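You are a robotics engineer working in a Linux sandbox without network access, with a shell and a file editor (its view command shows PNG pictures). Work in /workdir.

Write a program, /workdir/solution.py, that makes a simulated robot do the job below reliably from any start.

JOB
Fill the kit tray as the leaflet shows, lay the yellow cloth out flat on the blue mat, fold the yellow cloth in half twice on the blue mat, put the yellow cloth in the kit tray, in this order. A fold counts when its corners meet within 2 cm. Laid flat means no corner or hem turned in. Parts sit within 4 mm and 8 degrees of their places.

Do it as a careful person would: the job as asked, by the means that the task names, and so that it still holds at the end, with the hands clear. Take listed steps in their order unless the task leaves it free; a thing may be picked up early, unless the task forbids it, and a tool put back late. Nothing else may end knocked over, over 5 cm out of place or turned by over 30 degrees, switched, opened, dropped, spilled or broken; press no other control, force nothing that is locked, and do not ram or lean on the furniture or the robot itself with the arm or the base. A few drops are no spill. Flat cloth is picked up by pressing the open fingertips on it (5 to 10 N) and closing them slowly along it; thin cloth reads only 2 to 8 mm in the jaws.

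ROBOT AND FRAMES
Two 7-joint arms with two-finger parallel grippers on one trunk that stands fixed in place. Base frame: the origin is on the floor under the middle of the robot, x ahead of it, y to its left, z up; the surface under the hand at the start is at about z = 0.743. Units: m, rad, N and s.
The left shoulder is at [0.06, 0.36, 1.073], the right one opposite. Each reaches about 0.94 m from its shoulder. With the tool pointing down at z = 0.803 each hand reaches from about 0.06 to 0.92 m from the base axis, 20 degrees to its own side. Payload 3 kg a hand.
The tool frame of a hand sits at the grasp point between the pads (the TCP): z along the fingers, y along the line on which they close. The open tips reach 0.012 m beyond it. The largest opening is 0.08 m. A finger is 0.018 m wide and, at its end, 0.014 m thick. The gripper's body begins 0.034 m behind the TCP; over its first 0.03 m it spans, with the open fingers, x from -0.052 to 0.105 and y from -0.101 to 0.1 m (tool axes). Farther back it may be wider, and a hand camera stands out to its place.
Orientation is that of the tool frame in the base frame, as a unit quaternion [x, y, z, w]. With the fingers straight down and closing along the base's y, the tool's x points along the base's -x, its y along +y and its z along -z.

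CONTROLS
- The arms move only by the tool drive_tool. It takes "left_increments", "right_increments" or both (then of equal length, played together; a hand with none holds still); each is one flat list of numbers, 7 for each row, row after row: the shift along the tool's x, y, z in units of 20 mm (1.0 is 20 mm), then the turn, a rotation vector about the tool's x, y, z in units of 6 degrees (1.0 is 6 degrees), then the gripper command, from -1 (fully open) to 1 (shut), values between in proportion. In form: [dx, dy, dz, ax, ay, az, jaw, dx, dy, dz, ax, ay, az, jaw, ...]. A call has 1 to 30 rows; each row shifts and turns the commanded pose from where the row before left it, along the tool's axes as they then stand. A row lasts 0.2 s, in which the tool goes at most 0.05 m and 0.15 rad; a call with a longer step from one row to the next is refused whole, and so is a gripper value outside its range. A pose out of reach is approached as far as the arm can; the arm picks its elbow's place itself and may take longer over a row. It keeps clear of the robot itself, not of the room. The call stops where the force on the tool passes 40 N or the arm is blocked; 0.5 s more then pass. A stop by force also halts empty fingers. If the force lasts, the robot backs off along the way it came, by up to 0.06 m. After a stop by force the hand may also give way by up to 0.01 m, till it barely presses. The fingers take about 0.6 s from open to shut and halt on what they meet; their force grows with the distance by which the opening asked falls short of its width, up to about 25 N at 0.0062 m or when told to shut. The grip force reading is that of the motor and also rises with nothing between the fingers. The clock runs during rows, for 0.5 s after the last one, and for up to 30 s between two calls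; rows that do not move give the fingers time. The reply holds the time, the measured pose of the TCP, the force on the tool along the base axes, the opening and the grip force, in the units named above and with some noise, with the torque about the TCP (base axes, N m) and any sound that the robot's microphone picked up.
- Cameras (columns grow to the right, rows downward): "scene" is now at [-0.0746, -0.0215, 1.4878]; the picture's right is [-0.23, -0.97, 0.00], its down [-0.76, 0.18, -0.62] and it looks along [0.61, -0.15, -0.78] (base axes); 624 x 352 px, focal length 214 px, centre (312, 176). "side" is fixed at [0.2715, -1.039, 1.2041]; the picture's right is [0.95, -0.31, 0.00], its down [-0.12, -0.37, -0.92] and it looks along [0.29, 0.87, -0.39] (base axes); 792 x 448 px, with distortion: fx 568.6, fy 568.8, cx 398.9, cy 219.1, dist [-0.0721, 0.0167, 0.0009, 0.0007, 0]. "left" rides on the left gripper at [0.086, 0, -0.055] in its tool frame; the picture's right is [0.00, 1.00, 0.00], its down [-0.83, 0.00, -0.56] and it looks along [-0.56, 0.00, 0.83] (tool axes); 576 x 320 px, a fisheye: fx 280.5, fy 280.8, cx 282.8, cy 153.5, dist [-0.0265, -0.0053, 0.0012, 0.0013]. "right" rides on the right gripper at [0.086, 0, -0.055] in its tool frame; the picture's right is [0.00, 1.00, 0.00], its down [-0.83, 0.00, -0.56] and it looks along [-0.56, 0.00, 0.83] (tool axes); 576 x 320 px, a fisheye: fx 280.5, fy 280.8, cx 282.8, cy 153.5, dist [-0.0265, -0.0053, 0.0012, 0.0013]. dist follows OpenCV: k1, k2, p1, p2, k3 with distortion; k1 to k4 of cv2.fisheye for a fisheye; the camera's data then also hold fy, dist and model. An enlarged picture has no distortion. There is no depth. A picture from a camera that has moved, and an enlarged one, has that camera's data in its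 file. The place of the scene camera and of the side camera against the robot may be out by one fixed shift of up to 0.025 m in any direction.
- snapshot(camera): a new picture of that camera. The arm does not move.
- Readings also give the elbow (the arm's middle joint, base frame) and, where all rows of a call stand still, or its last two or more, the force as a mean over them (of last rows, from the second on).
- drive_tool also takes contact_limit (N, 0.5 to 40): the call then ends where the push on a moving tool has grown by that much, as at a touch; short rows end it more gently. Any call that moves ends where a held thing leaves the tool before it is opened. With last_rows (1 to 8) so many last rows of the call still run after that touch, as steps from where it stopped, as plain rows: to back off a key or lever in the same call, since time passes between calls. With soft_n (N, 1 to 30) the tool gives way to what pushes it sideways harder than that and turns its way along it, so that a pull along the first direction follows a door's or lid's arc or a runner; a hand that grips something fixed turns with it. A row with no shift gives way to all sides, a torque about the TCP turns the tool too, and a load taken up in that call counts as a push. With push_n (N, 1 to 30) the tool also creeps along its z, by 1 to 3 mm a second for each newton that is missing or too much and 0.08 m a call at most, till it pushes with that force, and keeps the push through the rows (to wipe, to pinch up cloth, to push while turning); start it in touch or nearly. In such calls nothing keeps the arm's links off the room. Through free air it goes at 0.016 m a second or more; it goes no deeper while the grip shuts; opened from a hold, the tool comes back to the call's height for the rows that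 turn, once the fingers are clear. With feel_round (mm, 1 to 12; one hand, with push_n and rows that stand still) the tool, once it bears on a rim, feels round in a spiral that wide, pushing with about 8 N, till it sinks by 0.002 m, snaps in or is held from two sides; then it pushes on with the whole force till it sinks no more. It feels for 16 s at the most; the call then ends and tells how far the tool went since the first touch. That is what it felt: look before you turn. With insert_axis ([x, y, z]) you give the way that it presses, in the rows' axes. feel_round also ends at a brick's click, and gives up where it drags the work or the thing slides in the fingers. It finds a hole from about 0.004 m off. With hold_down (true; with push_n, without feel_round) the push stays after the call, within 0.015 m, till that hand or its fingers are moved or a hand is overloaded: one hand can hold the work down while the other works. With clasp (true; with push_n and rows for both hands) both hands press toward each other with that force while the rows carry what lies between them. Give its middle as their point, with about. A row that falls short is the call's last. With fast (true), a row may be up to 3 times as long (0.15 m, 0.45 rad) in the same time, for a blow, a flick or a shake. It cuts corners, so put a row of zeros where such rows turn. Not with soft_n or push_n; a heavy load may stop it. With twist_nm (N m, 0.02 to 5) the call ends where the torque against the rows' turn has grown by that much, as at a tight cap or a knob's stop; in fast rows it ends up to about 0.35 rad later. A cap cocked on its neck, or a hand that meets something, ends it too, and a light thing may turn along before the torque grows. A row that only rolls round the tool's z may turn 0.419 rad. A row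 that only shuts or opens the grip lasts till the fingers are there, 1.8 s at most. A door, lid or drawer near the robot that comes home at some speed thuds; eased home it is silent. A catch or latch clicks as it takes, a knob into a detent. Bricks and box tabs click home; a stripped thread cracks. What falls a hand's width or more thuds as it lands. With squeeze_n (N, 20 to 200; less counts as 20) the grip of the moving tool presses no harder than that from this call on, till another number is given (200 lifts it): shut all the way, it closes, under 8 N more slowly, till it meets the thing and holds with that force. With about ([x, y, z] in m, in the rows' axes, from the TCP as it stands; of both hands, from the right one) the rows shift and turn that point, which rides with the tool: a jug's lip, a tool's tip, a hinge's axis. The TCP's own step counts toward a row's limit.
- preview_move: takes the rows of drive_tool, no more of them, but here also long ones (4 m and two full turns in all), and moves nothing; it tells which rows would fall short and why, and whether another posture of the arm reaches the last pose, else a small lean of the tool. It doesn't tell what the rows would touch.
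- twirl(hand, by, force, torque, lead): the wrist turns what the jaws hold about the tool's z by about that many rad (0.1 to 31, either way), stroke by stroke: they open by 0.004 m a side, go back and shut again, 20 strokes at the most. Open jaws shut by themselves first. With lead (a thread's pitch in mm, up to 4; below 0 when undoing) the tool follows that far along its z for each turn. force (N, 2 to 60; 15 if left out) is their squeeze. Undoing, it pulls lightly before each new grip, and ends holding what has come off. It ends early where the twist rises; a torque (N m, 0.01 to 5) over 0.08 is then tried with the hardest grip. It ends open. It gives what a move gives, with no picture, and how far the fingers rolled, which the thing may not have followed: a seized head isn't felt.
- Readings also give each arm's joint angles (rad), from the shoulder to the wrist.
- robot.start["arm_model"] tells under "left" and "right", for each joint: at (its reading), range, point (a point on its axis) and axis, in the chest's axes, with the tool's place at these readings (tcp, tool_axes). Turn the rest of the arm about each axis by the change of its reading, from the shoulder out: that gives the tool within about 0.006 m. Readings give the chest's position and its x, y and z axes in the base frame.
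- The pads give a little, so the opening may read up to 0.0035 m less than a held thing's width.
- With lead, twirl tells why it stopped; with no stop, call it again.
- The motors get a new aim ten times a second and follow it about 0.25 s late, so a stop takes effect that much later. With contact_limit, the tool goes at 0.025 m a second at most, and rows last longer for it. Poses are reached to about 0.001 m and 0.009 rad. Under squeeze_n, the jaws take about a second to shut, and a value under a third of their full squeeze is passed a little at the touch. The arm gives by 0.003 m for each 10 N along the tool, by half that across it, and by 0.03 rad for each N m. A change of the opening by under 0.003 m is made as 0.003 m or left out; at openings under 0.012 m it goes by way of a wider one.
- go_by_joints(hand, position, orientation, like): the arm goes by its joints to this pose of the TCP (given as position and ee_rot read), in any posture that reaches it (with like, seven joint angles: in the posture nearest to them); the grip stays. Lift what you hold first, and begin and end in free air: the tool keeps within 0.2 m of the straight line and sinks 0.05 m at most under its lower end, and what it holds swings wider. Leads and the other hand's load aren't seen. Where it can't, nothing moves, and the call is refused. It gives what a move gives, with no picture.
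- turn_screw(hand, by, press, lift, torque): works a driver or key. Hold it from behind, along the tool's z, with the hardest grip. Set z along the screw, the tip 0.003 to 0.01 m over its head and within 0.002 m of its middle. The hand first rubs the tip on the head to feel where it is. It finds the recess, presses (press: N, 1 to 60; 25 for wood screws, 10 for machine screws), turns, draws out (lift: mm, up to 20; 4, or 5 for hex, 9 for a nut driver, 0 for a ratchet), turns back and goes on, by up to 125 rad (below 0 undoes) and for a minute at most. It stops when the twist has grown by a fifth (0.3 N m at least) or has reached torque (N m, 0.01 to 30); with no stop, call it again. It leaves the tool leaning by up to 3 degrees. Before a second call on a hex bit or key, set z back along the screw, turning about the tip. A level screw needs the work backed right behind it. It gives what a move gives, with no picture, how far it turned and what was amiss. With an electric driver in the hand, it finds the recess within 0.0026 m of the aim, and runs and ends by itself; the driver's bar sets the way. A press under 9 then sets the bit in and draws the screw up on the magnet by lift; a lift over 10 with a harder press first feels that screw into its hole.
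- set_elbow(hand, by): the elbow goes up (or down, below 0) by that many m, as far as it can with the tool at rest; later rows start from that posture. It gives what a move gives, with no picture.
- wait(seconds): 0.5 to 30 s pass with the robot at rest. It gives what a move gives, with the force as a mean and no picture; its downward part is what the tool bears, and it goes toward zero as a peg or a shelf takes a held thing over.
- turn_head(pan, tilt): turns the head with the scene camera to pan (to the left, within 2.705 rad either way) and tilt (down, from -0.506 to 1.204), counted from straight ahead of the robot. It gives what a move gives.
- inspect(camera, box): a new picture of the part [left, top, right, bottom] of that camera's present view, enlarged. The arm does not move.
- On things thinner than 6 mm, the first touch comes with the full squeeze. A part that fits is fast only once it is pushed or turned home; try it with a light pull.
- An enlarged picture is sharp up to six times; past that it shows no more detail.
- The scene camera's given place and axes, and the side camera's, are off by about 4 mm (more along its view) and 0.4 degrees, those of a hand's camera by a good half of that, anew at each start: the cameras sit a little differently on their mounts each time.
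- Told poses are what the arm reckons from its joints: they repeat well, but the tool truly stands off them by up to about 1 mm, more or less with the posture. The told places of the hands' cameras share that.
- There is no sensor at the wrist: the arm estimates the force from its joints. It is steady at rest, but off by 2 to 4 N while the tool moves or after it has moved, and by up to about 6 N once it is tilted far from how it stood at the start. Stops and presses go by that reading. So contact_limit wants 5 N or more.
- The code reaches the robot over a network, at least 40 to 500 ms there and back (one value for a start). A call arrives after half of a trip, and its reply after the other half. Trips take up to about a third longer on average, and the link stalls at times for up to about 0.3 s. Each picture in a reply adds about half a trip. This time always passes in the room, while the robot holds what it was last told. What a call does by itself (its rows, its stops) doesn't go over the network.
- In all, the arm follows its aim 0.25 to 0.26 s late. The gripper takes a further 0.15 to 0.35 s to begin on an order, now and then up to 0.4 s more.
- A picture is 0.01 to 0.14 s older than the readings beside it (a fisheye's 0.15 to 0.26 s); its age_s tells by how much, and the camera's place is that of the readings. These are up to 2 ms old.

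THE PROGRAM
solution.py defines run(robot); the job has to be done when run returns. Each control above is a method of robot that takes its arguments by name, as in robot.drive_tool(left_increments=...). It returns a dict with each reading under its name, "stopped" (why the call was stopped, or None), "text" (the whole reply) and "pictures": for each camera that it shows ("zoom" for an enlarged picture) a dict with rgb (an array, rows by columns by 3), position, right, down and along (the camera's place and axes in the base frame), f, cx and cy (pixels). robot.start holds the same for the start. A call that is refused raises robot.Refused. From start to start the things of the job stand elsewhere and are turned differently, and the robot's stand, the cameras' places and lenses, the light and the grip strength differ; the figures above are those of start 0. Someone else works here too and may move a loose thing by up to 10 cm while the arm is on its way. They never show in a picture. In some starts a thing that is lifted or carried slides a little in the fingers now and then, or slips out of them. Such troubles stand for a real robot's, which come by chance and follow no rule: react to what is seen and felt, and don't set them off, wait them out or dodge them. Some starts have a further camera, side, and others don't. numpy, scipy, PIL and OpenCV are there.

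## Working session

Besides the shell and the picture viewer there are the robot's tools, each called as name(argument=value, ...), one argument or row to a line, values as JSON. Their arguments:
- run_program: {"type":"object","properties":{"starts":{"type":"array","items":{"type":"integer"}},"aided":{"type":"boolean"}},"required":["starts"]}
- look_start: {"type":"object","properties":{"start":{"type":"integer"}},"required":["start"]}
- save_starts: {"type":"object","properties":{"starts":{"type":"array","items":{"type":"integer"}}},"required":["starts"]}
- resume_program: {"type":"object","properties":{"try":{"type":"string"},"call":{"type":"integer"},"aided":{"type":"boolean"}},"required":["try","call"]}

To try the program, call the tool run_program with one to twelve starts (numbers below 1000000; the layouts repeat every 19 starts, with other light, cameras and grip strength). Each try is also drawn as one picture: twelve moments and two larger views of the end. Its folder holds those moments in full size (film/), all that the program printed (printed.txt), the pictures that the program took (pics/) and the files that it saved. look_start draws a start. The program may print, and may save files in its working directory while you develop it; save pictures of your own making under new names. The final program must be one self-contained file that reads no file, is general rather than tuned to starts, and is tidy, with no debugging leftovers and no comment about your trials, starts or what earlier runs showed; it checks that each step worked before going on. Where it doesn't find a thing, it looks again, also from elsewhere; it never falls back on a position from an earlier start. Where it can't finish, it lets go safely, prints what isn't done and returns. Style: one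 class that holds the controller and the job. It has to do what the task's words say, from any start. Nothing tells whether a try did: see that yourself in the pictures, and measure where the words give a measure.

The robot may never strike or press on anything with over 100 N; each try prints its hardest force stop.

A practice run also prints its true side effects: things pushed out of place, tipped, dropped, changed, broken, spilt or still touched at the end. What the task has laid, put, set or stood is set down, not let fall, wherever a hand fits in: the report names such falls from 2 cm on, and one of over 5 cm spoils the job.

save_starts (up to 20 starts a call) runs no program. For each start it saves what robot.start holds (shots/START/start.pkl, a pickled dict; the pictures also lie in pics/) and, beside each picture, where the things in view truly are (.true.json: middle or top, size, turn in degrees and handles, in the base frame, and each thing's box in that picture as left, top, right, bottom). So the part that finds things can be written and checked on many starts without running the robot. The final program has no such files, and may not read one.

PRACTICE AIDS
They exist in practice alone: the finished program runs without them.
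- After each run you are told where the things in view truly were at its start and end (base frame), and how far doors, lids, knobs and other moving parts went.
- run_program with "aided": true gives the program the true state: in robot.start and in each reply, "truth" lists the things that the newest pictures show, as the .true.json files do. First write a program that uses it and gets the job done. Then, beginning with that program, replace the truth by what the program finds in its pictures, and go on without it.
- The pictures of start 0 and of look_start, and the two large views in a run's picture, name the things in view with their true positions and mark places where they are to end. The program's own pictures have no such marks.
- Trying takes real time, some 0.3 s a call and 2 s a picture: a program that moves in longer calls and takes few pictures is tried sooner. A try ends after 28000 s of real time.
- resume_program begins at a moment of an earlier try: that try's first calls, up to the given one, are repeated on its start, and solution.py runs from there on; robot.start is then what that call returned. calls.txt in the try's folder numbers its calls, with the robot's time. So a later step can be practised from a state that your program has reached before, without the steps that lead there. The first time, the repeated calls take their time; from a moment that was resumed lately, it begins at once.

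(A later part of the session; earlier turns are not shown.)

```bash
cd /workdir; cat dev/cloth.py
```

```text
    # ------------------------------------------------------------------ seeing the cloth

    def outline(self, picture, centre):
        """The cloth's outline as points 2 mm apart, anticlockwise; None where no cloth is seen."""
        grid = self.grid(centre, 0.38, 0.001)
        mask = np.uint8(self.plan(picture, grid, CLOTH_TOP, self.tint(picture['rgb'], 'yellow')) > 0.5)
        mask = cv2.morphologyEx(cv2.morphologyEx(mask, cv2.MORPH_CLOSE, np.ones((3, 3))), cv2.MORPH_OPEN, np.ones((3, 3)))
        contours = cv2.findContours(mask, cv2.RETR_EXTERNAL, cv2.CHAIN_APPROX_NONE)[0]
        cells = max(contours, key=cv2.contourArea)[:, 0] if contours else None
        if cells is None or cv2.contourArea(cells) < 3000:
            return None
        points = grid[cells[:, 1], cells[:, 0]]
        points = sum(np.roll(points, k, axis=0) for k in range(-2, 3)) / 5
        points = np.vstack([points, points[:1]])
        run = np.r_[0, np.cumsum(np.linalg.norm(np.diff(points, axis=0), axis=1))]
        points = np.stack([np.interp(np.arange(0, run[-1], 0.002), run, column) for column in points.T], 1)
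        return points if cv2.contourArea(np.float32(points), True) > 0 else points[::-1]

    def see_cloth(self, hand='right', offset=(0.0, 0.02)):
        spot = self.mat + offset
        return self.outline(self.overview(hand, spot, CLOTH_BOX, 0.52), spot)

    def bend(self, outline, span=12):
        """For each point of the outline: the way into the cloth, and how sharply it turns outward there."""
        ahead, back = (self.unit(np.roll(outline, k, axis=0) - outline) for k in (-span, span))
        inward = self.unit(ahead - back) @ np.array([[0, 1], [-1, 0]])
        return inward, np.sum(inward * ahead, axis=1)

    def tip(self, outline, standing_out):
        """The index of the outline's point that best joins standing out with being sharp."""
        return int(np.argmax(standing_out + 0.04 * self.bend(outline)[1]))

    def corners(self, outline, turn=0):
        """The indices of the points that stand out most to the near right, far right, far left and near left."""
        turn = self.nearest(cv2.minAreaRect(np.float32(outline))[2], turn, 90)
        return [int(np.argmax(outline @ self.heading(turn + angle))) for angle in (-135, -45, 45, 135)]

    def square(self, outline, turn=0):
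        """Where the edges meet at the four corners, and by how much the cloth falls short of each."""
        points, missing = [], []
        for i in self.corners(outline, turn):
            lines = [cv2.fitLine(np.float32(np.roll(outline, -i, axis=0)[part]), cv2.DIST_L1, 0, 1e-5, 1e-3).ravel()
                     for part in (np.s_[18:48], np.s_[-48:-18])]
            ways = np.stack([lines[0][:2], -lines[1][:2]], 1)
            if abs(np.linalg.det(ways)) < 0.5:
                points.append(outline[i])
                missing.append(0.03)
                continue
            point = lines[0][2:] + lines[0][:2] * np.linalg.solve(ways, lines[1][2:] - lines[0][2:])[0]
            out = self.unit(point - outline.mean(axis=0))
            points.append(point)
            missing.append(point @ out - (outline @ out).max())
        return np.array(points), np.array(missing)

    @staticmethod
    def sides(points):
        """The lengths of the right, far, left and near side."""
        return np.linalg.norm(np.roll(points, -1, axis=0) - points, axis=1)

    @staticmethod
    def share(outline):
        """The outline's area as a share of the flat cloth's."""
        return cv2.contourArea(np.float32(outline)) / SIDE ** 2

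    def find_cloth(self):
        """The outline, seen from above the mat or else from above the rest of the table."""
        for offset in ((0, 0.02), (0.08, 0.3), (-0.1, 0.3), (0, -0.3), (0.1, 0.45)):
            for _ in range(2):
                hand = 'left' if offset[1] > 0.17 else 'right'
                self.use(hand)
                outline = self.see_cloth(hand, offset)
                if outline is None:
                    break
                middle = outline.mean(axis=0) - self.mat
                if np.abs(middle - offset).max() < 0.13:
                    return outline
                offset = np.clip(middle, [-0.15, -0.35], [0.12, 0.45])
        raise LookupError('the cloth is not to be seen')

    # ------------------------------------------------------------------ handling the cloth

    @staticmethod
    def farthest(hand, y, z):
        """The greatest x that the hand reaches with its fingers down."""
        radius = np.sqrt(0.719 ** 2 - (z - 0.863) ** 2) + 0.07
        return SHOULDER[hand][0] + np.sqrt(max(radius ** 2 - (y - SHOULDER[hand][1]) ** 2, 0))

    def clear(self, hand, spots):
        """For each spot, whether the hand can pinch there: within its reach, on the table and off the tray."""
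        return ((np.linalg.norm(spots - SHOULDER[hand], axis=-1) < 0.78) & (spots[..., 0] > self.mat[0] - 0.215)
                & ((np.abs(spots - self.tray) - np.array(TRAY_SIDES) / 2).max(axis=-1) > 0.065))

    def holds_cloth(self, *hands):
        return all(self.opening[hand] == 0 and self.width(hand) > 0.0008 for hand in hands)

    def pair(self, middle, apart, z, direction=90):
        """A leg for both hands side by side; direction is the way from the right one to the left one."""
        half = self.heading(direction) * apart / 2
        return {'left': dict(at=[*middle + half, z], yaw=direction - 180, roll=0),
                'right': dict(at=[*middle - half, z], yaw=direction, roll=0)}

    def across(self, right, left):
        """Grips for both hands at these spots, with the jaws closing across the line between them."""
        direction = self.nearest(self.angle(left - right), 90, 360)
        return {'left': (left, direction - 180), 'right': (right, direction)}

    def apart(self):
        return float(np.linalg.norm(self.aim['left'][0] - self.aim['right'][0]))

    def touch(self, grips, jaws, high=(0, 0), tilt=0):
        """Brings the fingertips down to just above the cloth.

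        grips gives each hand its spot and yaw; the finger that stands toward high is lifted by the tilt.
        """
        def leg(rise, wider=0.0):
            return {hand: dict(at=[*spot + wider * self.unit(spot - middle), TOUCH - MAT + self.floor(spot) + rise],
                               yaw=yaw, pitch=0, roll=tilt * self.heading(yaw + 90) @ high, jaws=jaws)
                    for hand, (spot, yaw) in grips.items()}

        middle = np.mean([spot for spot, _ in grips.values()], axis=0)
        return self.move({hand: self.raised(hand, 0.84) for hand in grips}, leg(0.13, 0.08), leg(0.04),
                         dict(leg(0.012), step=0.015), dict(leg(0.002 + 0.0007 * tilt), step=0.004), step=0.05)

    def pinch(self, grips, jaws=0.045):
        """Presses open fingertips on the cloth and closes them slowly along it."""
        if not self.touch(grips, jaws):
            return False
        self.move({**{hand: {} for hand in grips}, 'rows': 5}, {**{hand: dict(jaws=0.0) for hand in grips}, 'rows': 4},
                  rest=3, push_n=9)
        self.move({hand: self.raised(hand, TOUCH + 0.03) for hand in grips}, step=0.015)
        return self.holds_cloth(*grips)

    def bite(self, grips, inward, layers):
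        """Holds the cloth down with one finger at each spot and pushes its hem up against that one with the other."""
        jaws = BITE + 0.016
        if not self.touch({hand: (spot - inward * jaws / 2, yaw) for hand, (spot, yaw) in grips.items()},
                          jaws, inward, TILT[layers]):
            return False
        shut = {hand: dict(at=[*spot, self.aim[hand][0][2]], jaws=0.0) for hand, (spot, _) in grips.items()}
        self.move({**{hand: {} for hand in grips}, 'rows': 5}, dict(shut, rows=6), rest=7, push_n=9)
        return self.holds_cloth(*grips)

    def land(self, hands, forward, layers):
        """Opens the jaws and strokes the upright hem forward and down with the rear finger."""
        spots = {hand: self.aim[hand][0][:2] for hand in hands}

        def leg(ahead, rise, **jaws):
            return {hand: dict(at=[*spot + ahead * forward, TOUCH + 0.0012 * layers + rise], **jaws)
                    for hand, spot in spots.items()}

        self.move(leg(0, 0.003), dict(leg(0, 0.003, jaws=0.05), rows=1), dict(leg(0, 0.003), rows=3), leg(0.005, 0),
                  *[leg(0.025 + ahead, rise) for ahead, rise in STROKE], step=0.005)
        self.move({**{hand: {} for hand in hands}, 'rows': 6}, push_n=5)
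        self.move({hand: self.raised(hand, 0.85) for hand in hands}, step=0.025)

    def pinch_edge(self, hand, outline, i, inset, yaw=None):
        """Pinches the cloth at a point of its outline; where that takes nothing, farther in."""
        inward = self.bend(outline)[0][i]
        yaw = self.nearest(self.angle(inward) + 90, EASY_YAW[hand] if yaw is None else yaw)
        return any(self.pinch({hand: (outline[i] + (inset + deeper) * inward, yaw)}, 0.045 + deeper)
                   for deeper in (0, 0.016, 0.03))

    def release(self, *hands, jaws=0.04):
        self.move({hand: dict(jaws=jaws) for hand in hands}, rest=1)
        self.move({hand: self.raised(hand, 0.85) for hand in hands}, step=0.025)

    def put_down(self):
        """Lowers what the hands hold onto the mat, opens them and takes them apart."""
        holding = [hand for hand in HANDS if self.holds_cloth(hand)]
        if len(holding) == 1 and self.aim[holding[0]][0][2] > 0.83:
            self.use(holding[0])
            self.move({holding[0]: dict(at=[*self.mat + [-0.03, -0.02], 0.95])},
                      {holding[0]: dict(at=[*self.mat + [-0.03, 0.13], 0.82])})
        low = {hand: dict(at=[*self.aim[hand][0][:2], 0.775]) for hand in holding if self.aim[hand][0][2] > 0.776}
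        if low:
            self.move(low, step=0.02, contact_limit=12)
        if holding or min(self.aim[hand][0][2] for hand in HANDS) < 0.84:
            self.release(*HANDS)
        self.part()

    def part(self):
        """Takes hands that stand close together up and away from each other."""
        for _ in range(3):
            if self.apart() > 0.25:
                return
            away = 0.07 * self.unit(self.aim['left'][0] - self.aim['right'][0])
            if self.move({hand: self.raised(hand, 0.83) for hand in HANDS},
                         {hand: dict(at=np.add(self.raised(hand, 0.87)['at'], sign * away), pitch=0)
                          for hand, sign in zip(HANDS, (1, -1))}, step=0.05):
                return
            for hand, side in zip(HANDS, (1, -1)):
                self.call('set_elbow', hand=hand, by=0.3)
                self.move({hand: dict(at=self.aim[hand][0] + [0, 0.04 * side, 0.01])})

    def swing(self, legs):
        """Swings the hanging cloth out behind the hands and lays it down after them, so that nothing tucks under."""
        if not self.move(legs[0], step=0.05, rest=3):
            return False
        self.move(*[dict(leg, rows=1) for leg in legs[1:]], fast=True)
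        for hand in legs[0]:
            if abs(self.state[hand + '_joint angles'][2]) > 0.8:
                self.call('set_elbow', hand=hand, by=0.3)
        return self.holds_cloth(*legs[0])

    def trail(self):
        """Lets the cloth hang from the left hand and lays it out at full length, to the left."""
        self.use('left')
        y = max(self.mat[1] - 0.13, -0.15)
        x = np.clip(self.mat[0] - 0.03, 0.46, self.farthest('left', y, TOUCH + TRAIL[0][1]))
        self.move({'left': self.raised('left', 0.95)}, step=0.05)
        return self.swing([{'left': dict(at=[x, y + along, TOUCH + rise], yaw=-90)} for along, rise in TRAIL])

    def lay(self, end, apart, length, direction=90, way=1):
        """Lays down what hangs by this length between the hands, so that they arrive at the end."""
        forward = way * self.heading(direction - 90)
        return self.swing([self.pair(end - back * length * forward, apart, TOUCH + max(rise * length, 0.009), direction)
                           for back, rise in SWING])

    def spread(self, end, widest, length=0.29, way=1):
        """Lets the cloth hang between both hands, as taut as it gets up to the widest, and lays it down along x."""
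        top = TOUCH + length
        far = min(self.farthest('left', end[1] + widest / 2, top), self.farthest('right', end[1] - widest / 2, top))
        end = np.array([min(end[0], far + 0.03 if way > 0 else far - length), end[1]])
        start, apart = end - [way * SWING[0][0] * length, 0], min(self.apart(), widest)
        if not self.move({hand: self.raised(hand, 0.9) for hand in HANDS}, self.pair(start, apart, top)):
            return False
        taut = not self.move(self.pair(start, widest, top), step=0.003, rest=1, contact_limit=5)
        print('apart', apart, self.apart(), taut)
        return self.holds_cloth(*HANDS) and self.lay(end, self.apart() - 0.012 * taut, length, way=way)

    # ------------------------------------------------------------------ laying the cloth flat

    def fetch(self, outline):
        """Brings the cloth from the tray, or from beside it, to the middle of the mat."""
        spots = np.vstack([outline[::5] + share * (outline.mean(axis=0) - outline[::5]) for share in (0.25, 0.6, 0.9)])
        in_tray = np.abs(spots - self.tray - [CLOTH_PLACE, 0]).max(axis=1) < 0.055
        spots = spots[in_tray | self.clear('right', spots)]
        if not len(spots):
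            raise LookupError('the cloth lies where no hand can pinch it')
        self.use('right')
        if self.pinch({'right': (spots[np.argmax(spots[:, 1])], 0)}):
            self.move({'right': self.raised('right', 1.12)}, step=0.03)
            self.move({'right': dict(at=[*self.mat + [-0.07, -0.05], 1.12])}, step=0.03)

    def far_tip(self, outline):
        """The index of the tip that lies farthest from the left hand, and each point's distance from that hand."""
        held = self.position('left')[:2]
        reach = np.linalg.norm(outline - held, axis=1)
        return self.tip(outline, reach * (outline[:, 1] < held[1])), reach

    def take_corner(self, outline):
        """Hangs the cloth by one tip after the other till its length shows that the left hand has a corner."""
        askew = sum(np.abs(self.bend(outline, span)[1] - np.sqrt(0.5)) for span in (4, 12, 40))
        i = int(np.argmax(np.linalg.norm(outline - outline.mean(axis=0), axis=1) - askew + 9 * self.clear('left', outline)))
        for needed in (0.325, 0.31, 0.29, 0.27, 0.25):
            if not self.holds_cloth('left'):
                self.use('left')
                if not self.pinch_edge('left', outline, i, 0.027):
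                    return None
            if not self.trail():
                return None
            outline = self.see_cloth(offset=(-0.04, 0.15))
            i, reach = self.far_tip(outline)
            print('length', reach[i])
            if reach[i] > needed:
                return outline
            self.release('left')
        return None

    def unfold(self, outline):
        """Stretches the cloth from corner to corner, so that a third corner shows, and spreads it by that one."""
        outline = self.take_corner(outline)
        if outline is None:
            return False
        i, reach = self.far_tip(outline)
        j = max((i + 45) % len(outline), (i - 45) % len(outline), key=lambda j: reach[j])
        if not (self.pinch_edge('right', outline, j, 0.016) and self.spread(
                np.maximum(self.mat + [-0.1, 0.06], [0.42, -1]), min(self.apart() + 0.05, 0.35), 0.26, -1)):
            return False
        self.release('right')
        outline = self.see_cloth(offset=(-0.04, 0.0))
        i, held = self.tip(outline, outline[:, 0]), self.position('left')[:2]
        j = min((i + 20) % len(outline), (i - 20) % len(outline), key=lambda j: np.linalg.norm(outline[j] - held))
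        direction = self.nearest(self.angle(held - outline[j]), 90, 360)
        if np.linalg.norm(held - outline[j]) < 0.14 or not 40 < direction < 180:
            return False
        self.move({'left': dict(yaw=min(direction, 155) - 180)})
        return (self.pinch_edge('right', outline, j, 0.016, min(direction, 155))
                and self.lay_out(min(self.apart() + 0.04, 0.24), 0.02))

    def lay_out(self, widest, aside=0.0):
        """Spreads the cloth on the mat by the hem that the hands hold, and strokes that hem flat."""
        end = self.mat + [np.interp(self.mat[0], [0.46, 0.66], [0.135, 0.08]), aside]
        if not self.spread(end, widest):
            return False
        self.land(HANDS, self.heading(0), 1)
        return True

    def turn_over(self, outline):
        """Lifts the cloth by its near hem, a little way in from the corners, and lays it on its other face."""
        ends = self.corners(outline)[::3]
        inward = self.heading(self.angle(outline[ends[1]] - outline[ends[0]]) - 90)
        grips = [outline[(i + way * 12) % len(outline)] + BITE * inward for i, way in zip(ends, (-1, 1))]
        return self.bite(self.across(*grips), inward, 1) and self.lay_out(min(self.apart() + 0.015, 0.25))

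    def unroll(self, outline, k):
        """Pushes a corner that lies turned in on top up and over with a fingertip, and presses it down."""
        points, missing = self.square(outline)
        out, flap = self.unit(points[k] - points.mean(axis=0)), max(missing[k], 0.022)
        hand = HANDS[k < 2]
        self.use(hand)
        yaw = self.nearest(self.angle(out), EASY_YAW[hand])
        if self.touch({hand: (points[k] - (2 * flap + 0.03) * out, yaw)}, 0.0):
            self.move(*[{hand: dict(at=[*points[k] - (inside * flap + 0.009) * out, TOUCH + rise * flap])}
                        for inside, rise in UNROLL], step=0.004)
            self.move({hand: {}, 'rows': 5}, push_n=6)
        self.move({hand: self.raised(hand, 0.83)})

    def smooth(self, outline, side):
        """Presses on the two far or near corners and draws them outward and apart."""
        right, left = self.square(outline)[0][[1, 2] if side > 0 else [0, 3]]
        direction, inset = self.angle(left - right), 0.02
        along, out = self.heading(direction), self.heading(direction - 90 * side)
        if self.touch(self.across(right + inset * (along - out), left - inset * (along + out)), 0.0):
            middle, z, wide = (left + right) / 2, self.aim['left'][0][2], SIDE - inset - 0.004
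            self.move({'left': {}, 'right': {}, 'rows': 5}, self.pair(middle, (self.apart() + wide) / 2, z, direction),
                      self.pair(middle, wide, z, direction), step=0.005, push_n=6)
        self.move({hand: self.raised(hand, 0.83) for hand in HANDS})

    def on_mat(self, outline):
        return bool(np.all(np.abs(outline - self.mat) < np.array(MAT_SIDES) / 2))

    def is_flat(self, outline):
        points, missing = self.square(outline)
        sides = self.sides(outline[self.corners(outline)])
        print('missing', np.round(missing * 1000), 'sides', np.round(self.sides(points) * 1000), np.round(sides * 1000))
        return self.on_mat(outline) and self.share(outline) > 0.89 and missing.max() < 0.01 and sides.min() > 0.276

    def has_near_hem(self, outline):
        right, left = outline[self.corners(outline)[::3]]
        return (self.share(outline) > 0.62 and 0.22 < np.linalg.norm(left - right) < 0.33
                and abs(self.angle(left - right) - 90) < 40 and self.clear('right', right) and self.clear('left', left))

    def lay_flat(self):
        tried, turns = set(), 0
        for _ in range(40):
            outline = self.find_cloth()
            if self.is_flat(outline):
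                return
            points, missing = self.square(outline)
            nearly = self.on_mat(outline) and self.share(outline) > 0.84 and self.sides(points).min() > 0.262
            turned_in = [k for k in range(4) if missing[k] >= 0.01]
            to_do = [('corner', k) for k in turned_in] if turned_in else [('hem', -1), ('hem', 1)]
            to_do = [step for step in to_do if nearly and step not in tried]
            if to_do:
                tried.add(to_do[0])
                (self.unroll if turned_in else self.smooth)(outline, to_do[0][1])
                continue
            tried.clear()
            if self.has_near_hem(outline) and (nearly or turns < 3):
                turns += 1
                self.turn_over(outline)
            elif self.clear('left', outline).mean() > 0.25:
                turns = 0
                self.unfold(outline)
            else:
                self.fetch(outline)
            self.put_down()
        raise LookupError('the cloth could not be laid flat')

    # ------------------------------------------------------------------ folding and stowing

    def is_folded(self, outline, folds):
        """Whether the outline is that of the cloth after so many folds with corners that meet."""
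        if folds == 0:
            return self.is_flat(outline)
        width, length = sorted(cv2.minAreaRect(np.float32(outline))[1])
        full = self.share(outline) * SIDE ** 2 / (width * length)
        print('folded', folds, round(width, 4), round(length, 4), round(full, 3), np.round(self.square(outline)[1] * 1000), np.round(self.sides(self.square(outline)[0]) * 1000))
        return 0.135 < width < 0.162 and full > 0.88 and (0.275 < length < 0.312 if folds == 1 else length < 0.165)

    def fold_over(self, grips, targets, layers):
        """Takes the cloth by a hem at the grips, carries it over in an arc and lays it down at the targets."""
        forward = self.unit(sum(targets[hand] - grips[hand][0] for hand in grips))
        if not self.bite(grips, forward, layers):
            return
        legs = [{hand: dict(at=[*spot + share * (targets[hand] - spot),
                                TOUCH + 0.004 * layers + rise * np.linalg.norm(targets[hand] - spot)], roll=0)
                 for hand, (spot, _) in grips.items()} for share, rise in ARC]
        if self.move(*legs, step=0.02, rest=1) and self.holds_cloth(*grips):
            self.land(grips, forward, 2 * layers)

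    def first_fold(self, outline):
        """Lays the far hem on the near one with both hands."""
        near_right, far_right, far_left, near_left = self.square(outline)[0]
        along, back = self.unit(far_left - far_right), self.unit(near_right + near_left - far_right - far_left)
        right, left = far_right + 0.02 * along + BITE * back, far_left - 0.02 * along + BITE * back
        middle = (near_right + near_left) / 2 - HEM * back
        apart = np.linalg.norm(left - right)
        half = self.unit(near_left - near_right) * np.clip(np.linalg.norm(near_left - near_right) - 0.038, apart, apart + 0.012) / 2
        self.fold_over(self.across(right, left), {'right': middle - half, 'left': middle + half}, 1)

    def second_fold(self, outline):
        """Lays the right end on the left one with the right hand."""
        near_right, far_right, far_left, near_left = self.square(outline)[0]
        along = self.unit(far_right - near_right)
        forward = self.unit(near_left + far_left - near_right - far_right)
        self.fold_over({'right': (near_right + 0.065 * along + BITE * forward, self.angle(along))},
                       {'right': near_left + 0.065 * self.unit(far_left - near_left) - HEM * forward}, 2)

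    def fold(self, number):
        for _ in range(3):
            outline = self.find_cloth()
            if self.is_folded(outline, number):
                return True
            if not self.is_folded(outline, number - 1):
                return False
            (self.first_fold, self.second_fold)[number - 1](outline)
            self.put_down()
        return False

    def stow(self):
        """Lifts the folded cloth by its last fold and draws it over the tray's left rim into the free part."""
        self.find_tray()
        along, left = self.heading(self.tray_turn), self.heading(self.tray_turn + 90)
        place = self.tray + CLOTH_PLACE * along
        for _ in range(3):
            outline = self.find_cloth()
            if not self.is_folded(outline, 2):
                return False
            if np.abs((outline - place) @ np.stack([along, left], 1)).max() < 0.11:
                return True
            ends = self.square(outline)[0][[0, 1]]
            outward = self.angle(ends[1] - ends[0]) - 90
            spot = ends.mean(axis=0) - 0.018 * self.heading(outward)
            if not self.clear('right', spot):
                return False
            legs = [{'right': dict(at=[*place + y * left, z], yaw=self.tray_turn)} for y, z in OVER_RIM]
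            if self.pinch({'right': (spot, outward + 90)}, 0.065):
                self.move({'right': self.raised('right', OVER_RIM[0][1])}, legs[0], step=0.02, rest=2)
            if self.holds_cloth('right'):
                self.move(*legs[1:], step=0.02)
            self.release('right', jaws=0.03)
        return False

    def pack_cloth(self):
        for _ in range(6):
            self.lay_flat()
            if self.fold(1) and self.fold(2) and self.stow():
                return
        raise LookupError('the cloth did not stay folded')
```

```bash
cd /workdir; sed -n 1,330p dev/job.py
```

```text
"""Fills the kit tray, lays the cloth flat, folds it twice and puts it in the tray."""
import cv2
import numpy as np
from scipy.spatial.transform import Rotation

HANDS = ('left', 'right')
SHOULDER = {'left': np.array([0.06, 0.36]), 'right': np.array([0.06, -0.36])}
EASY_YAW = {'left': -65, 'right': 50}
EASY_JOINTS = [0.0, -0.15, 0.0, 2.35, 0.0, 0.9, 0.0]
CAMERA_PLACE = np.array([0.086, 0.0, -0.055])
CAMERA_AXIS = np.array([-0.56, 0.0, 0.83])
CLOSE_BOX = (173, 43, 393, 263)
CLOTH_BOX = (110, 0, 456, 250)
CLOSE = 0.19
STRAIGHT_DOWN = -34
TIPS = 0.012

TABLE, MAT, TRAY_FLOOR, RACK, RIM, POST = 0.740, 0.743, 0.744, 0.762, 0.780, 0.778
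FUSES = ('yellow', 'blue', 'red', 'green')
TAPE = 'purple'
PARTS = FUSES + (TAPE,)
MAT_SIDES, TRAY_SIDES = (0.42, 0.40), (0.308, 0.228)
CARRY, CARRY_STEP = 0.797, 0.025
SIDE = 0.30
CLOTH_TOP = MAT + 0.002
TOUCH = 0.7565
SWING = ((0.14, 1), (0.55, 1), (0.96, 1), (0.65, 0.79), (0.38, 0.38), (0.14, 0.12), (0.07, 0.08), (0, 0.06), (0, 0.03), (0, 0))
TRAIL = ((0, 0.42), (0.12, 0.385), (0.24, 0.32), (0.35, 0.23), (0.44, 0.125), (0.51, 0.04), (0.56, 0.018))
UNROLL = ((3, 0.05), (2, 0.05), (1.6, 0.3), (1.1, 0.6), (0.3, 0.55), (0.3, 0.1))
BITE, HEM, TILT = 0.036, 0.027, {1: 1.2, 2: 3.0}
STROKE = ((0.005, 0), (0.02, 0.005), (0.032, 0.002))
ARC = ((0.09, 0.08), (0.25, 0.25), (0.5, 0.38), (0.8, 0.25), (0.96, 0.07), (1, 0.01))
CLOTH_PLACE = -0.04
OVER_RIM = ((0.184, 0.905), (0.084, 0.885), (0.014, 0.81), (-0.035, 0.775), (-0.047, 0.766))
RELAY = np.array([-0.1, 0.08])
FUSE_RADIUS, FUSE_HEIGHT, FUSE_GRIP = 0.011, 0.050, 0.034
TAPE_RADIUS, TAPE_HEIGHT, TAPE_GRIP = 0.028, 0.019, 0.020

# hue, half range of the hue, least saturation; in pictures balanced on the table top
COLOURS = {'yellow': (45, 15, 0.54), 'red': (3, 16, 0.42), 'green': (128, 36, 0.30),
           'blue': (219, 22, 0.22), 'purple': (280, 28, 0.28)}
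TABLE_COLOUR = np.array([1.0, 0.883, 0.68])


class Job:
    """The controller of both arms, the picture analysis and the steps of the job."""

    def __init__(self, robot):
        self.robot = robot
        self.state = dict(robot.start)
        self.aim, self.opening = {}, {}
        for hand in HANDS:
            self.settle(hand, True)
            self.opening[hand] = self.width(hand) if self.width(hand) > 0.012 else 0.0
        self.gain = {hand: np.ones(3) for hand in HANDS}
        self.camera_shift = {hand: np.zeros(3) for hand in HANDS}
        self.mat = self.tray = None
        self.seats, self.parts, self.last_seen, self.mistaken, self.seated = {}, {}, {}, {}, []
        self.balanced, self.calibrated = dict.fromkeys(HANDS, False), dict.fromkeys(HANDS, False)

    # ------------------------------------------------------------------ geometry

    @staticmethod
    def unit(v):
        return v / np.maximum(np.linalg.norm(v, axis=-1, keepdims=True), 1e-9)

    @staticmethod
    def heading(angle):
        return np.array([np.cos(np.radians(angle)), np.sin(np.radians(angle))])

    @staticmethod
    def angle(v):
        return float(np.degrees(np.arctan2(v[1], v[0])))

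    @staticmethod
    def nearest(angle, wanted, period=180):
        """The angle, changed by whole periods, that lies nearest to the wanted one."""
        return wanted + (angle - wanted + period / 2) % period - period / 2

    @staticmethod
    def tool(yaw, pitch=0.0, roll=0.0):
        """Fingers down; the camera faces against yaw, pitch leans the wrist that way, roll lifts the finger at yaw + 90."""
        return Rotation.from_euler('ZYX', [yaw, -pitch, roll], degrees=True) * Rotation.from_quat([0, 1, 0, 0])

    # ------------------------------------------------------------------ controller

    def call(self, name, **arguments):
        reply = getattr(self.robot, name)(**arguments)
        self.state.update(reply)
        return reply

    def position(self, hand):
        return np.array(self.state[hand + '_position'])

    def width(self, hand):
        return self.state[hand + '_gripper_width']

    def settle(self, hand, turned):
        """Takes the measured place as the commanded one, and the measured turn too if it has left the aim."""
        turn = Rotation.from_quat(self.state[hand + '_ee_rot'])
        if not turned and (turn * self.aim[hand][2].inv()).magnitude() < 0.025:
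            self.aim[hand] = (self.position(hand), *self.aim[hand][1:])
            return
        yaw, pitch, roll = (turn * self.tool(0).inv()).as_euler('ZYX', degrees=True)
        self.aim[hand] = (self.position(hand), (self.nearest(yaw, EASY_YAW[hand], 360), -pitch, roll), turn)

    def move(self, *legs, step=0.04, rest=0, **options):
        """Drives through the legs and tells whether the hands arrived.

        A leg gives each hand a dict with some of at, yaw, pitch, roll and jaws, and may set its step or rows.
        """
        hands = [hand for hand in HANDS if any(hand in leg for leg in legs)]
        now = {h: np.r_[self.aim[h][0], self.aim[h][1], self.opening[h]] for h in hands}
        path = {hand: [] for hand in hands}
        for leg in legs:
            goal, rows = {}, 1
            for hand in hands:
                wish, old = leg.get(hand, {}), now[hand]
                goal[hand] = new = np.r_[wish.get('at', old[:3]), [
                    wish.get(name, value) for name, value in zip(('yaw', 'pitch', 'roll', 'jaws'), old[3:])]]
                rows = max(rows, np.linalg.norm(new[:3] - old[:3]) / leg.get('step', step),
                           np.linalg.norm(new[3:6] - old[3:6]) / 8.0)
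            rows = leg.get('rows', int(np.ceil(rows - 1e-6)))
            for hand in hands:
                path[hand] += list(np.linspace(now[hand], goal[hand], rows + 1)[1:])
            now = goal
        for hand in hands:
            path[hand] += [now[hand]] * rest
        for first in range(0, len(path[hands[0]]), 30):
            rows = {hand + '_increments': self.increments(hand, path[hand][first:first + 30]) for hand in hands}
            reply = self.call('drive_tool', **rows, **options)
            stopped = reply['stopped'] or ''
            off = {hand: np.linalg.norm(self.position(hand) - self.aim[hand][0]) for hand in hands}
            for hand in hands:
                if stopped or off[hand] > 0.0012:
                    self.settle(hand, 'now the measured one' in stopped)
            if stopped or max(off.values()) > 0.012 and 'push_n' not in options:
                return False
        return True

    def reach(self, hand, **wish):
        """Moves one hand through free air and takes out what it is then still off."""
        self.move({hand: wish})
        for _ in range(2):
            off = np.linalg.norm(self.position(hand) - wish['at'])
            if off > 0.0007 and not self.state['stopped']:
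                self.settle(hand, False)
                self.move({hand: wish})
        return np.linalg.norm(self.position(hand) - wish['at']) < 0.003

    def increments(self, hand, poses):
        rows = []
        for pose in poses:
            at, _, turn = self.aim[hand]
            new = self.tool(*pose[3:6])
            rows += [*turn.inv().apply(pose[:3] - at) / 0.02, *(turn.inv() * new).as_rotvec() / np.radians(6),
                     np.clip(1 - pose[6] / 0.04, -1, 1)]
            self.aim[hand], self.opening[hand] = (pose[:3], tuple(pose[3:6]), new), pose[6]
        return [float(value) for value in rows]

    def raised(self, hand, z):
        """A leg's entry that takes the hand straight up to z, if it is lower."""
        at = self.aim[hand][0]
        return dict(at=[at[0], at[1], max(at[2], z)])

    def aside(self, hand):
        """A leg's entry for the place where a hand waits, out of the other one's way."""
        if hand == 'left':
            return dict(at=[0.48, 0.44, 1.12], yaw=0, pitch=0, roll=0)
        return dict(at=[0.45, -0.45, 1.08], yaw=0, pitch=0, roll=0)

    # ------------------------------------------------------------------ pictures

    def picture(self, hand, box=None):
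        if box is None:
            picture = dict(self.call('snapshot', camera=hand)['pictures'][hand])
        else:
            picture = dict(self.call('inspect', camera=hand, box=list(box))['pictures']['zoom'])
        picture['position'] = picture['position'] + self.aim[hand][2].apply(self.camera_shift[hand])
        picture['rgb'] = np.float32(picture['rgb'] * self.gain[hand])
        return picture

    def viewpoint(self, point, distance, yaw, pitch):
        """A leg's entry that has the hand's camera look at the point."""
        at = np.asarray(point) - self.tool(yaw, pitch).apply(CAMERA_PLACE + distance * CAMERA_AXIS)
        return dict(at=at, yaw=yaw, pitch=pitch, roll=0)

    def balance(self, hand, picture):
        """Sets the camera's colour gains so that the table top has its usual colour."""
        hue, saturation, value = cv2.split(cv2.cvtColor(picture['rgb'], cv2.COLOR_RGB2HSV))
        table = (hue > 18) & (hue < 58) & (saturation > 0.15) & (saturation < 0.52) & (value > 45)
        if table.mean() > 0.03:
            gain = 150 * TABLE_COLOUR / np.median(picture['rgb'][table], axis=0)
            self.gain[hand] = self.gain[hand] * gain
            picture['rgb'] = np.float32(picture['rgb'] * gain)
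            self.balanced[hand] = True

    @staticmethod
    def project(picture, points):
        ray = np.asarray(points, float) - picture['position']
        x, y, z = ray @ picture['right'], ray @ picture['down'], ray @ picture['along']
        if picture.get('model') == 'fisheye':
            radius = np.hypot(x, y) + 1e-9
            angle = np.arctan2(radius, z)
            scale = angle * (1 + sum(k * angle ** (2 * i + 2) for i, k in enumerate(picture['dist']))) / radius
        else:
            scale = 1 / np.maximum(z, 1e-6)
        return np.stack([picture['cx'] + picture['f'] * x * scale,
                         picture['cy'] + picture.get('fy', picture['f']) * y * scale], -1)

    @staticmethod
    def grid(centre, half, cell):
        """The x and y of the cells of a square map."""
        steps = np.arange(-round(half / cell), round(half / cell) + 1) * cell
        return np.stack(np.meshgrid(centre[0] + steps, centre[1] + steps, indexing='ij'), -1)

    def plan(self, picture, grid, z, layer=None):
        """The picture, or a layer made of it, as a map of the level plane at z."""
        pixels = np.float32(self.project(picture, np.dstack([grid, np.full(grid.shape[:2], z)])))
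        return cv2.remap(picture['rgb'] if layer is None else layer, pixels - 0.5, None, cv2.INTER_LINEAR)

    @staticmethod
    def tint(rgb, colour):
        """From 0 to 1 for each pixel: how well it has the colour."""
        hue, saturation, value = cv2.split(cv2.cvtColor(cv2.GaussianBlur(rgb, (0, 0), 0.7), cv2.COLOR_RGB2HSV))
        if colour == 'grey':
            return np.clip((0.30 - saturation) / 0.14, 0, 1) * np.clip((value - 70) / 30, 0, 1)
        middle, spread, least = COLOURS[colour]
        off = np.abs((hue - middle + 180) % 360 - 180)
        return (np.clip(2.5 - 2 * off / spread, 0, 1) * np.clip(0.5 + (saturation - least) / 0.16, 0, 1)
                * np.clip((value - 15) / 20, 0, 1))

    @staticmethod
    def ring_mean(layer, cell, inner, outer):
        """The mean of the map over a ring round each cell."""
        n = int(outer / cell) + 1
        radius = np.hypot(*np.mgrid[-n:n + 1, -n:n + 1])
        kernel = np.clip(outer / cell + 0.5 - radius, 0, 1)
        if inner:
            kernel *= np.clip(radius - inner / cell + 0.5, 0, 1)
        return cv2.filter2D(layer, -1, np.float32(kernel / kernel.sum()))

    @staticmethod
    def peak(score, grid):
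        """The place and the height of the map's highest peak."""
        i, j = np.unravel_index(np.argmax(score), score.shape)
        near = np.s_[max(i - 4, 0):i + 5, max(j - 4, 0):j + 5]
        weight = np.clip(score[near] - (score[i, j] - 0.08), 0, None)
        return np.tensordot(weight, grid[near], 2) / weight.sum(), float(score[i, j])

    # ------------------------------------------------------------------ finding things

    def rectangle(self, picture, colour, z, sides):
        """The middle and the turn of the rectangle of this colour and size (along x, along y), or None."""
        grid = self.grid(picture['position'], 0.7, 0.002)
        mask = np.uint8(self.plan(picture, grid, z, self.tint(picture['rgb'], colour)) > 0.4)
        mask = cv2.morphologyEx(mask, cv2.MORPH_CLOSE, np.ones((3, 3), np.uint8))
        for contour in cv2.findContours(mask, cv2.RETR_EXTERNAL, cv2.CHAIN_APPROX_NONE)[0]:
            if cv2.contourArea(contour) * 0.002 ** 2 > 0.5 * sides[0] * sides[1]:
                middle, size, turn = cv2.minAreaRect(np.float32(grid[contour[:, 0, 1], contour[:, 0, 0]]))
                if np.abs(np.sort(size) - np.sort(sides)).max() < 0.03:
                    return np.array(middle), self.nearest(turn, 0, 90)
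        return None

    def fuse_score(self, picture, colour, grid, floor):
        """How well a fuse of this colour, standing on the floor at each cell, fits the picture."""
        cell = grid[1, 0, 0] - grid[0, 0, 0]
        tint = self.tint(picture['rgb'], colour)
        levels = [self.plan(picture, grid, floor + height, tint) for height in (0.020, 0.028, 0.036)]
        body = np.min([self.ring_mean(level, cell, 0.005, 0.009) for level in levels], axis=0)
        around = self.ring_mean(levels[1], cell, 0.02, 0.026)
        grey = self.plan(picture, grid, floor + FUSE_HEIGHT, self.tint(picture['rgb'], 'grey'))
        top = self.plan(picture, grid, floor + FUSE_HEIGHT, tint)
        tip = self.ring_mean(grey * (1 - top), cell, 0, 0.004) - 0.5 * self.ring_mean(grey, cell, 0.006, 0.009)
        return body * (0.45 * (1 - around) + 0.8 * np.clip(tip, 0, 1))

    def lying_fuse(self, picture, colour, grid, floor, free=True):
        """The middle, the score and the tip's direction of the best fit of a fuse that lies on its side."""
        cell = grid[1, 0, 0] - grid[0, 0, 0]
        vivid = self.tint(picture['rgb'], colour) * np.clip(np.ptp(picture['rgb'], axis=2) / 90, 0, 1.2)
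        vivid, grey = (self.plan(picture, grid, floor + FUSE_RADIUS, layer)
                       for layer in (vivid, self.tint(picture['rgb'], 'grey')))
        offsets = self.grid((0, 0), 0.036, cell)
        scores = []
        for direction in range(0, 360, 10):
            along, across = offsets @ self.heading(direction), np.abs(offsets @ self.heading(direction + 90))

            def mean(layer, start, end, inner, outer):
                kernel = np.float32((along > start) & (along < end) & (across >= inner) & (across < outer))
                return cv2.filter2D(layer, -1, kernel / kernel.sum())

            body = np.minimum(mean(vivid, -0.02, -0.008, 0, 0.01), mean(vivid, -0.002, 0.014, 0, 0.008))
            outside = (mean(vivid, -0.02, 0.01, 0.012, 0.018) + mean(vivid, -0.03, -0.021, 0, 0.011)
                       + mean(vivid, 0.015, 0.026, 0.008, 0.014)) / 3
            ends = (mean(grey, -0.025, -0.02, 0, 0.01) + mean(grey, 0.02, 0.025, 0, 0.004)) / 2
            scores.append((0.6 * (body - outside) + 0.8 * ends * np.minimum(2 * body, 1)) * free)
        direction = int(np.argmax([score.max() for score in scores]))
        return *self.peak(scores[direction], grid), 10 * direction

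    def tape_score(self, picture, grid, floor):
        cell = grid[1, 0, 0] - grid[0, 0, 0]
        top = self.plan(picture, grid, floor + TAPE_HEIGHT, self.tint(picture['rgb'], TAPE))
        return (self.ring_mean(top, cell, 0.021, TAPE_RADIUS) - self.ring_mean(top, cell, 0.013, 0.020)
                - 0.3 * self.ring_mean(top, cell, TAPE_RADIUS, 0.034))

    def part_score(self, picture, colour, grid, floor):
        if colour == TAPE:
            return self.tape_score(picture, grid, floor)
        return self.fuse_score(picture, colour, grid, floor)

    def seat_score(self, picture, colour, grid):
        """How well the ring of this colour, or for the tape the post, fits the picture at each cell."""
        cell = grid[1, 0, 0] - grid[0, 0, 0]
        bright = picture['rgb'].max(axis=2) / 130
        if colour == TAPE:
            top = self.plan(picture, grid, POST, self.tint(picture['rgb'], 'grey') * bright)
            return self.ring_mean(top, cell, 0.009, 0.013) - self.ring_mean(top, cell, 0.013, 0.017)
        ring = self.plan(picture, grid, RACK, self.tint(picture['rgb'], colour) * bright)
        return (self.ring_mean(ring, cell, 0.012, 0.0165) - 0.5 * self.ring_mean(ring, cell, 0.008, 0.012)
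                - 0.5 * self.ring_mean(ring, cell, 0.0165, 0.021))

    @staticmethod
    def steepest(hand, spot, near, far):
        """The pitch that has the camera look down on the spot as steeply as the arm's reach allows."""
        return float(np.interp(np.linalg.norm(spot[:2] - SHOULDER[hand]), [near, far], [-30, -4]))

    def overview(self, hand, spot, box=None, distance=0.47):
        """A picture from high above the spot."""
        if self.is_twisted(hand):
            self.park(hand)
```

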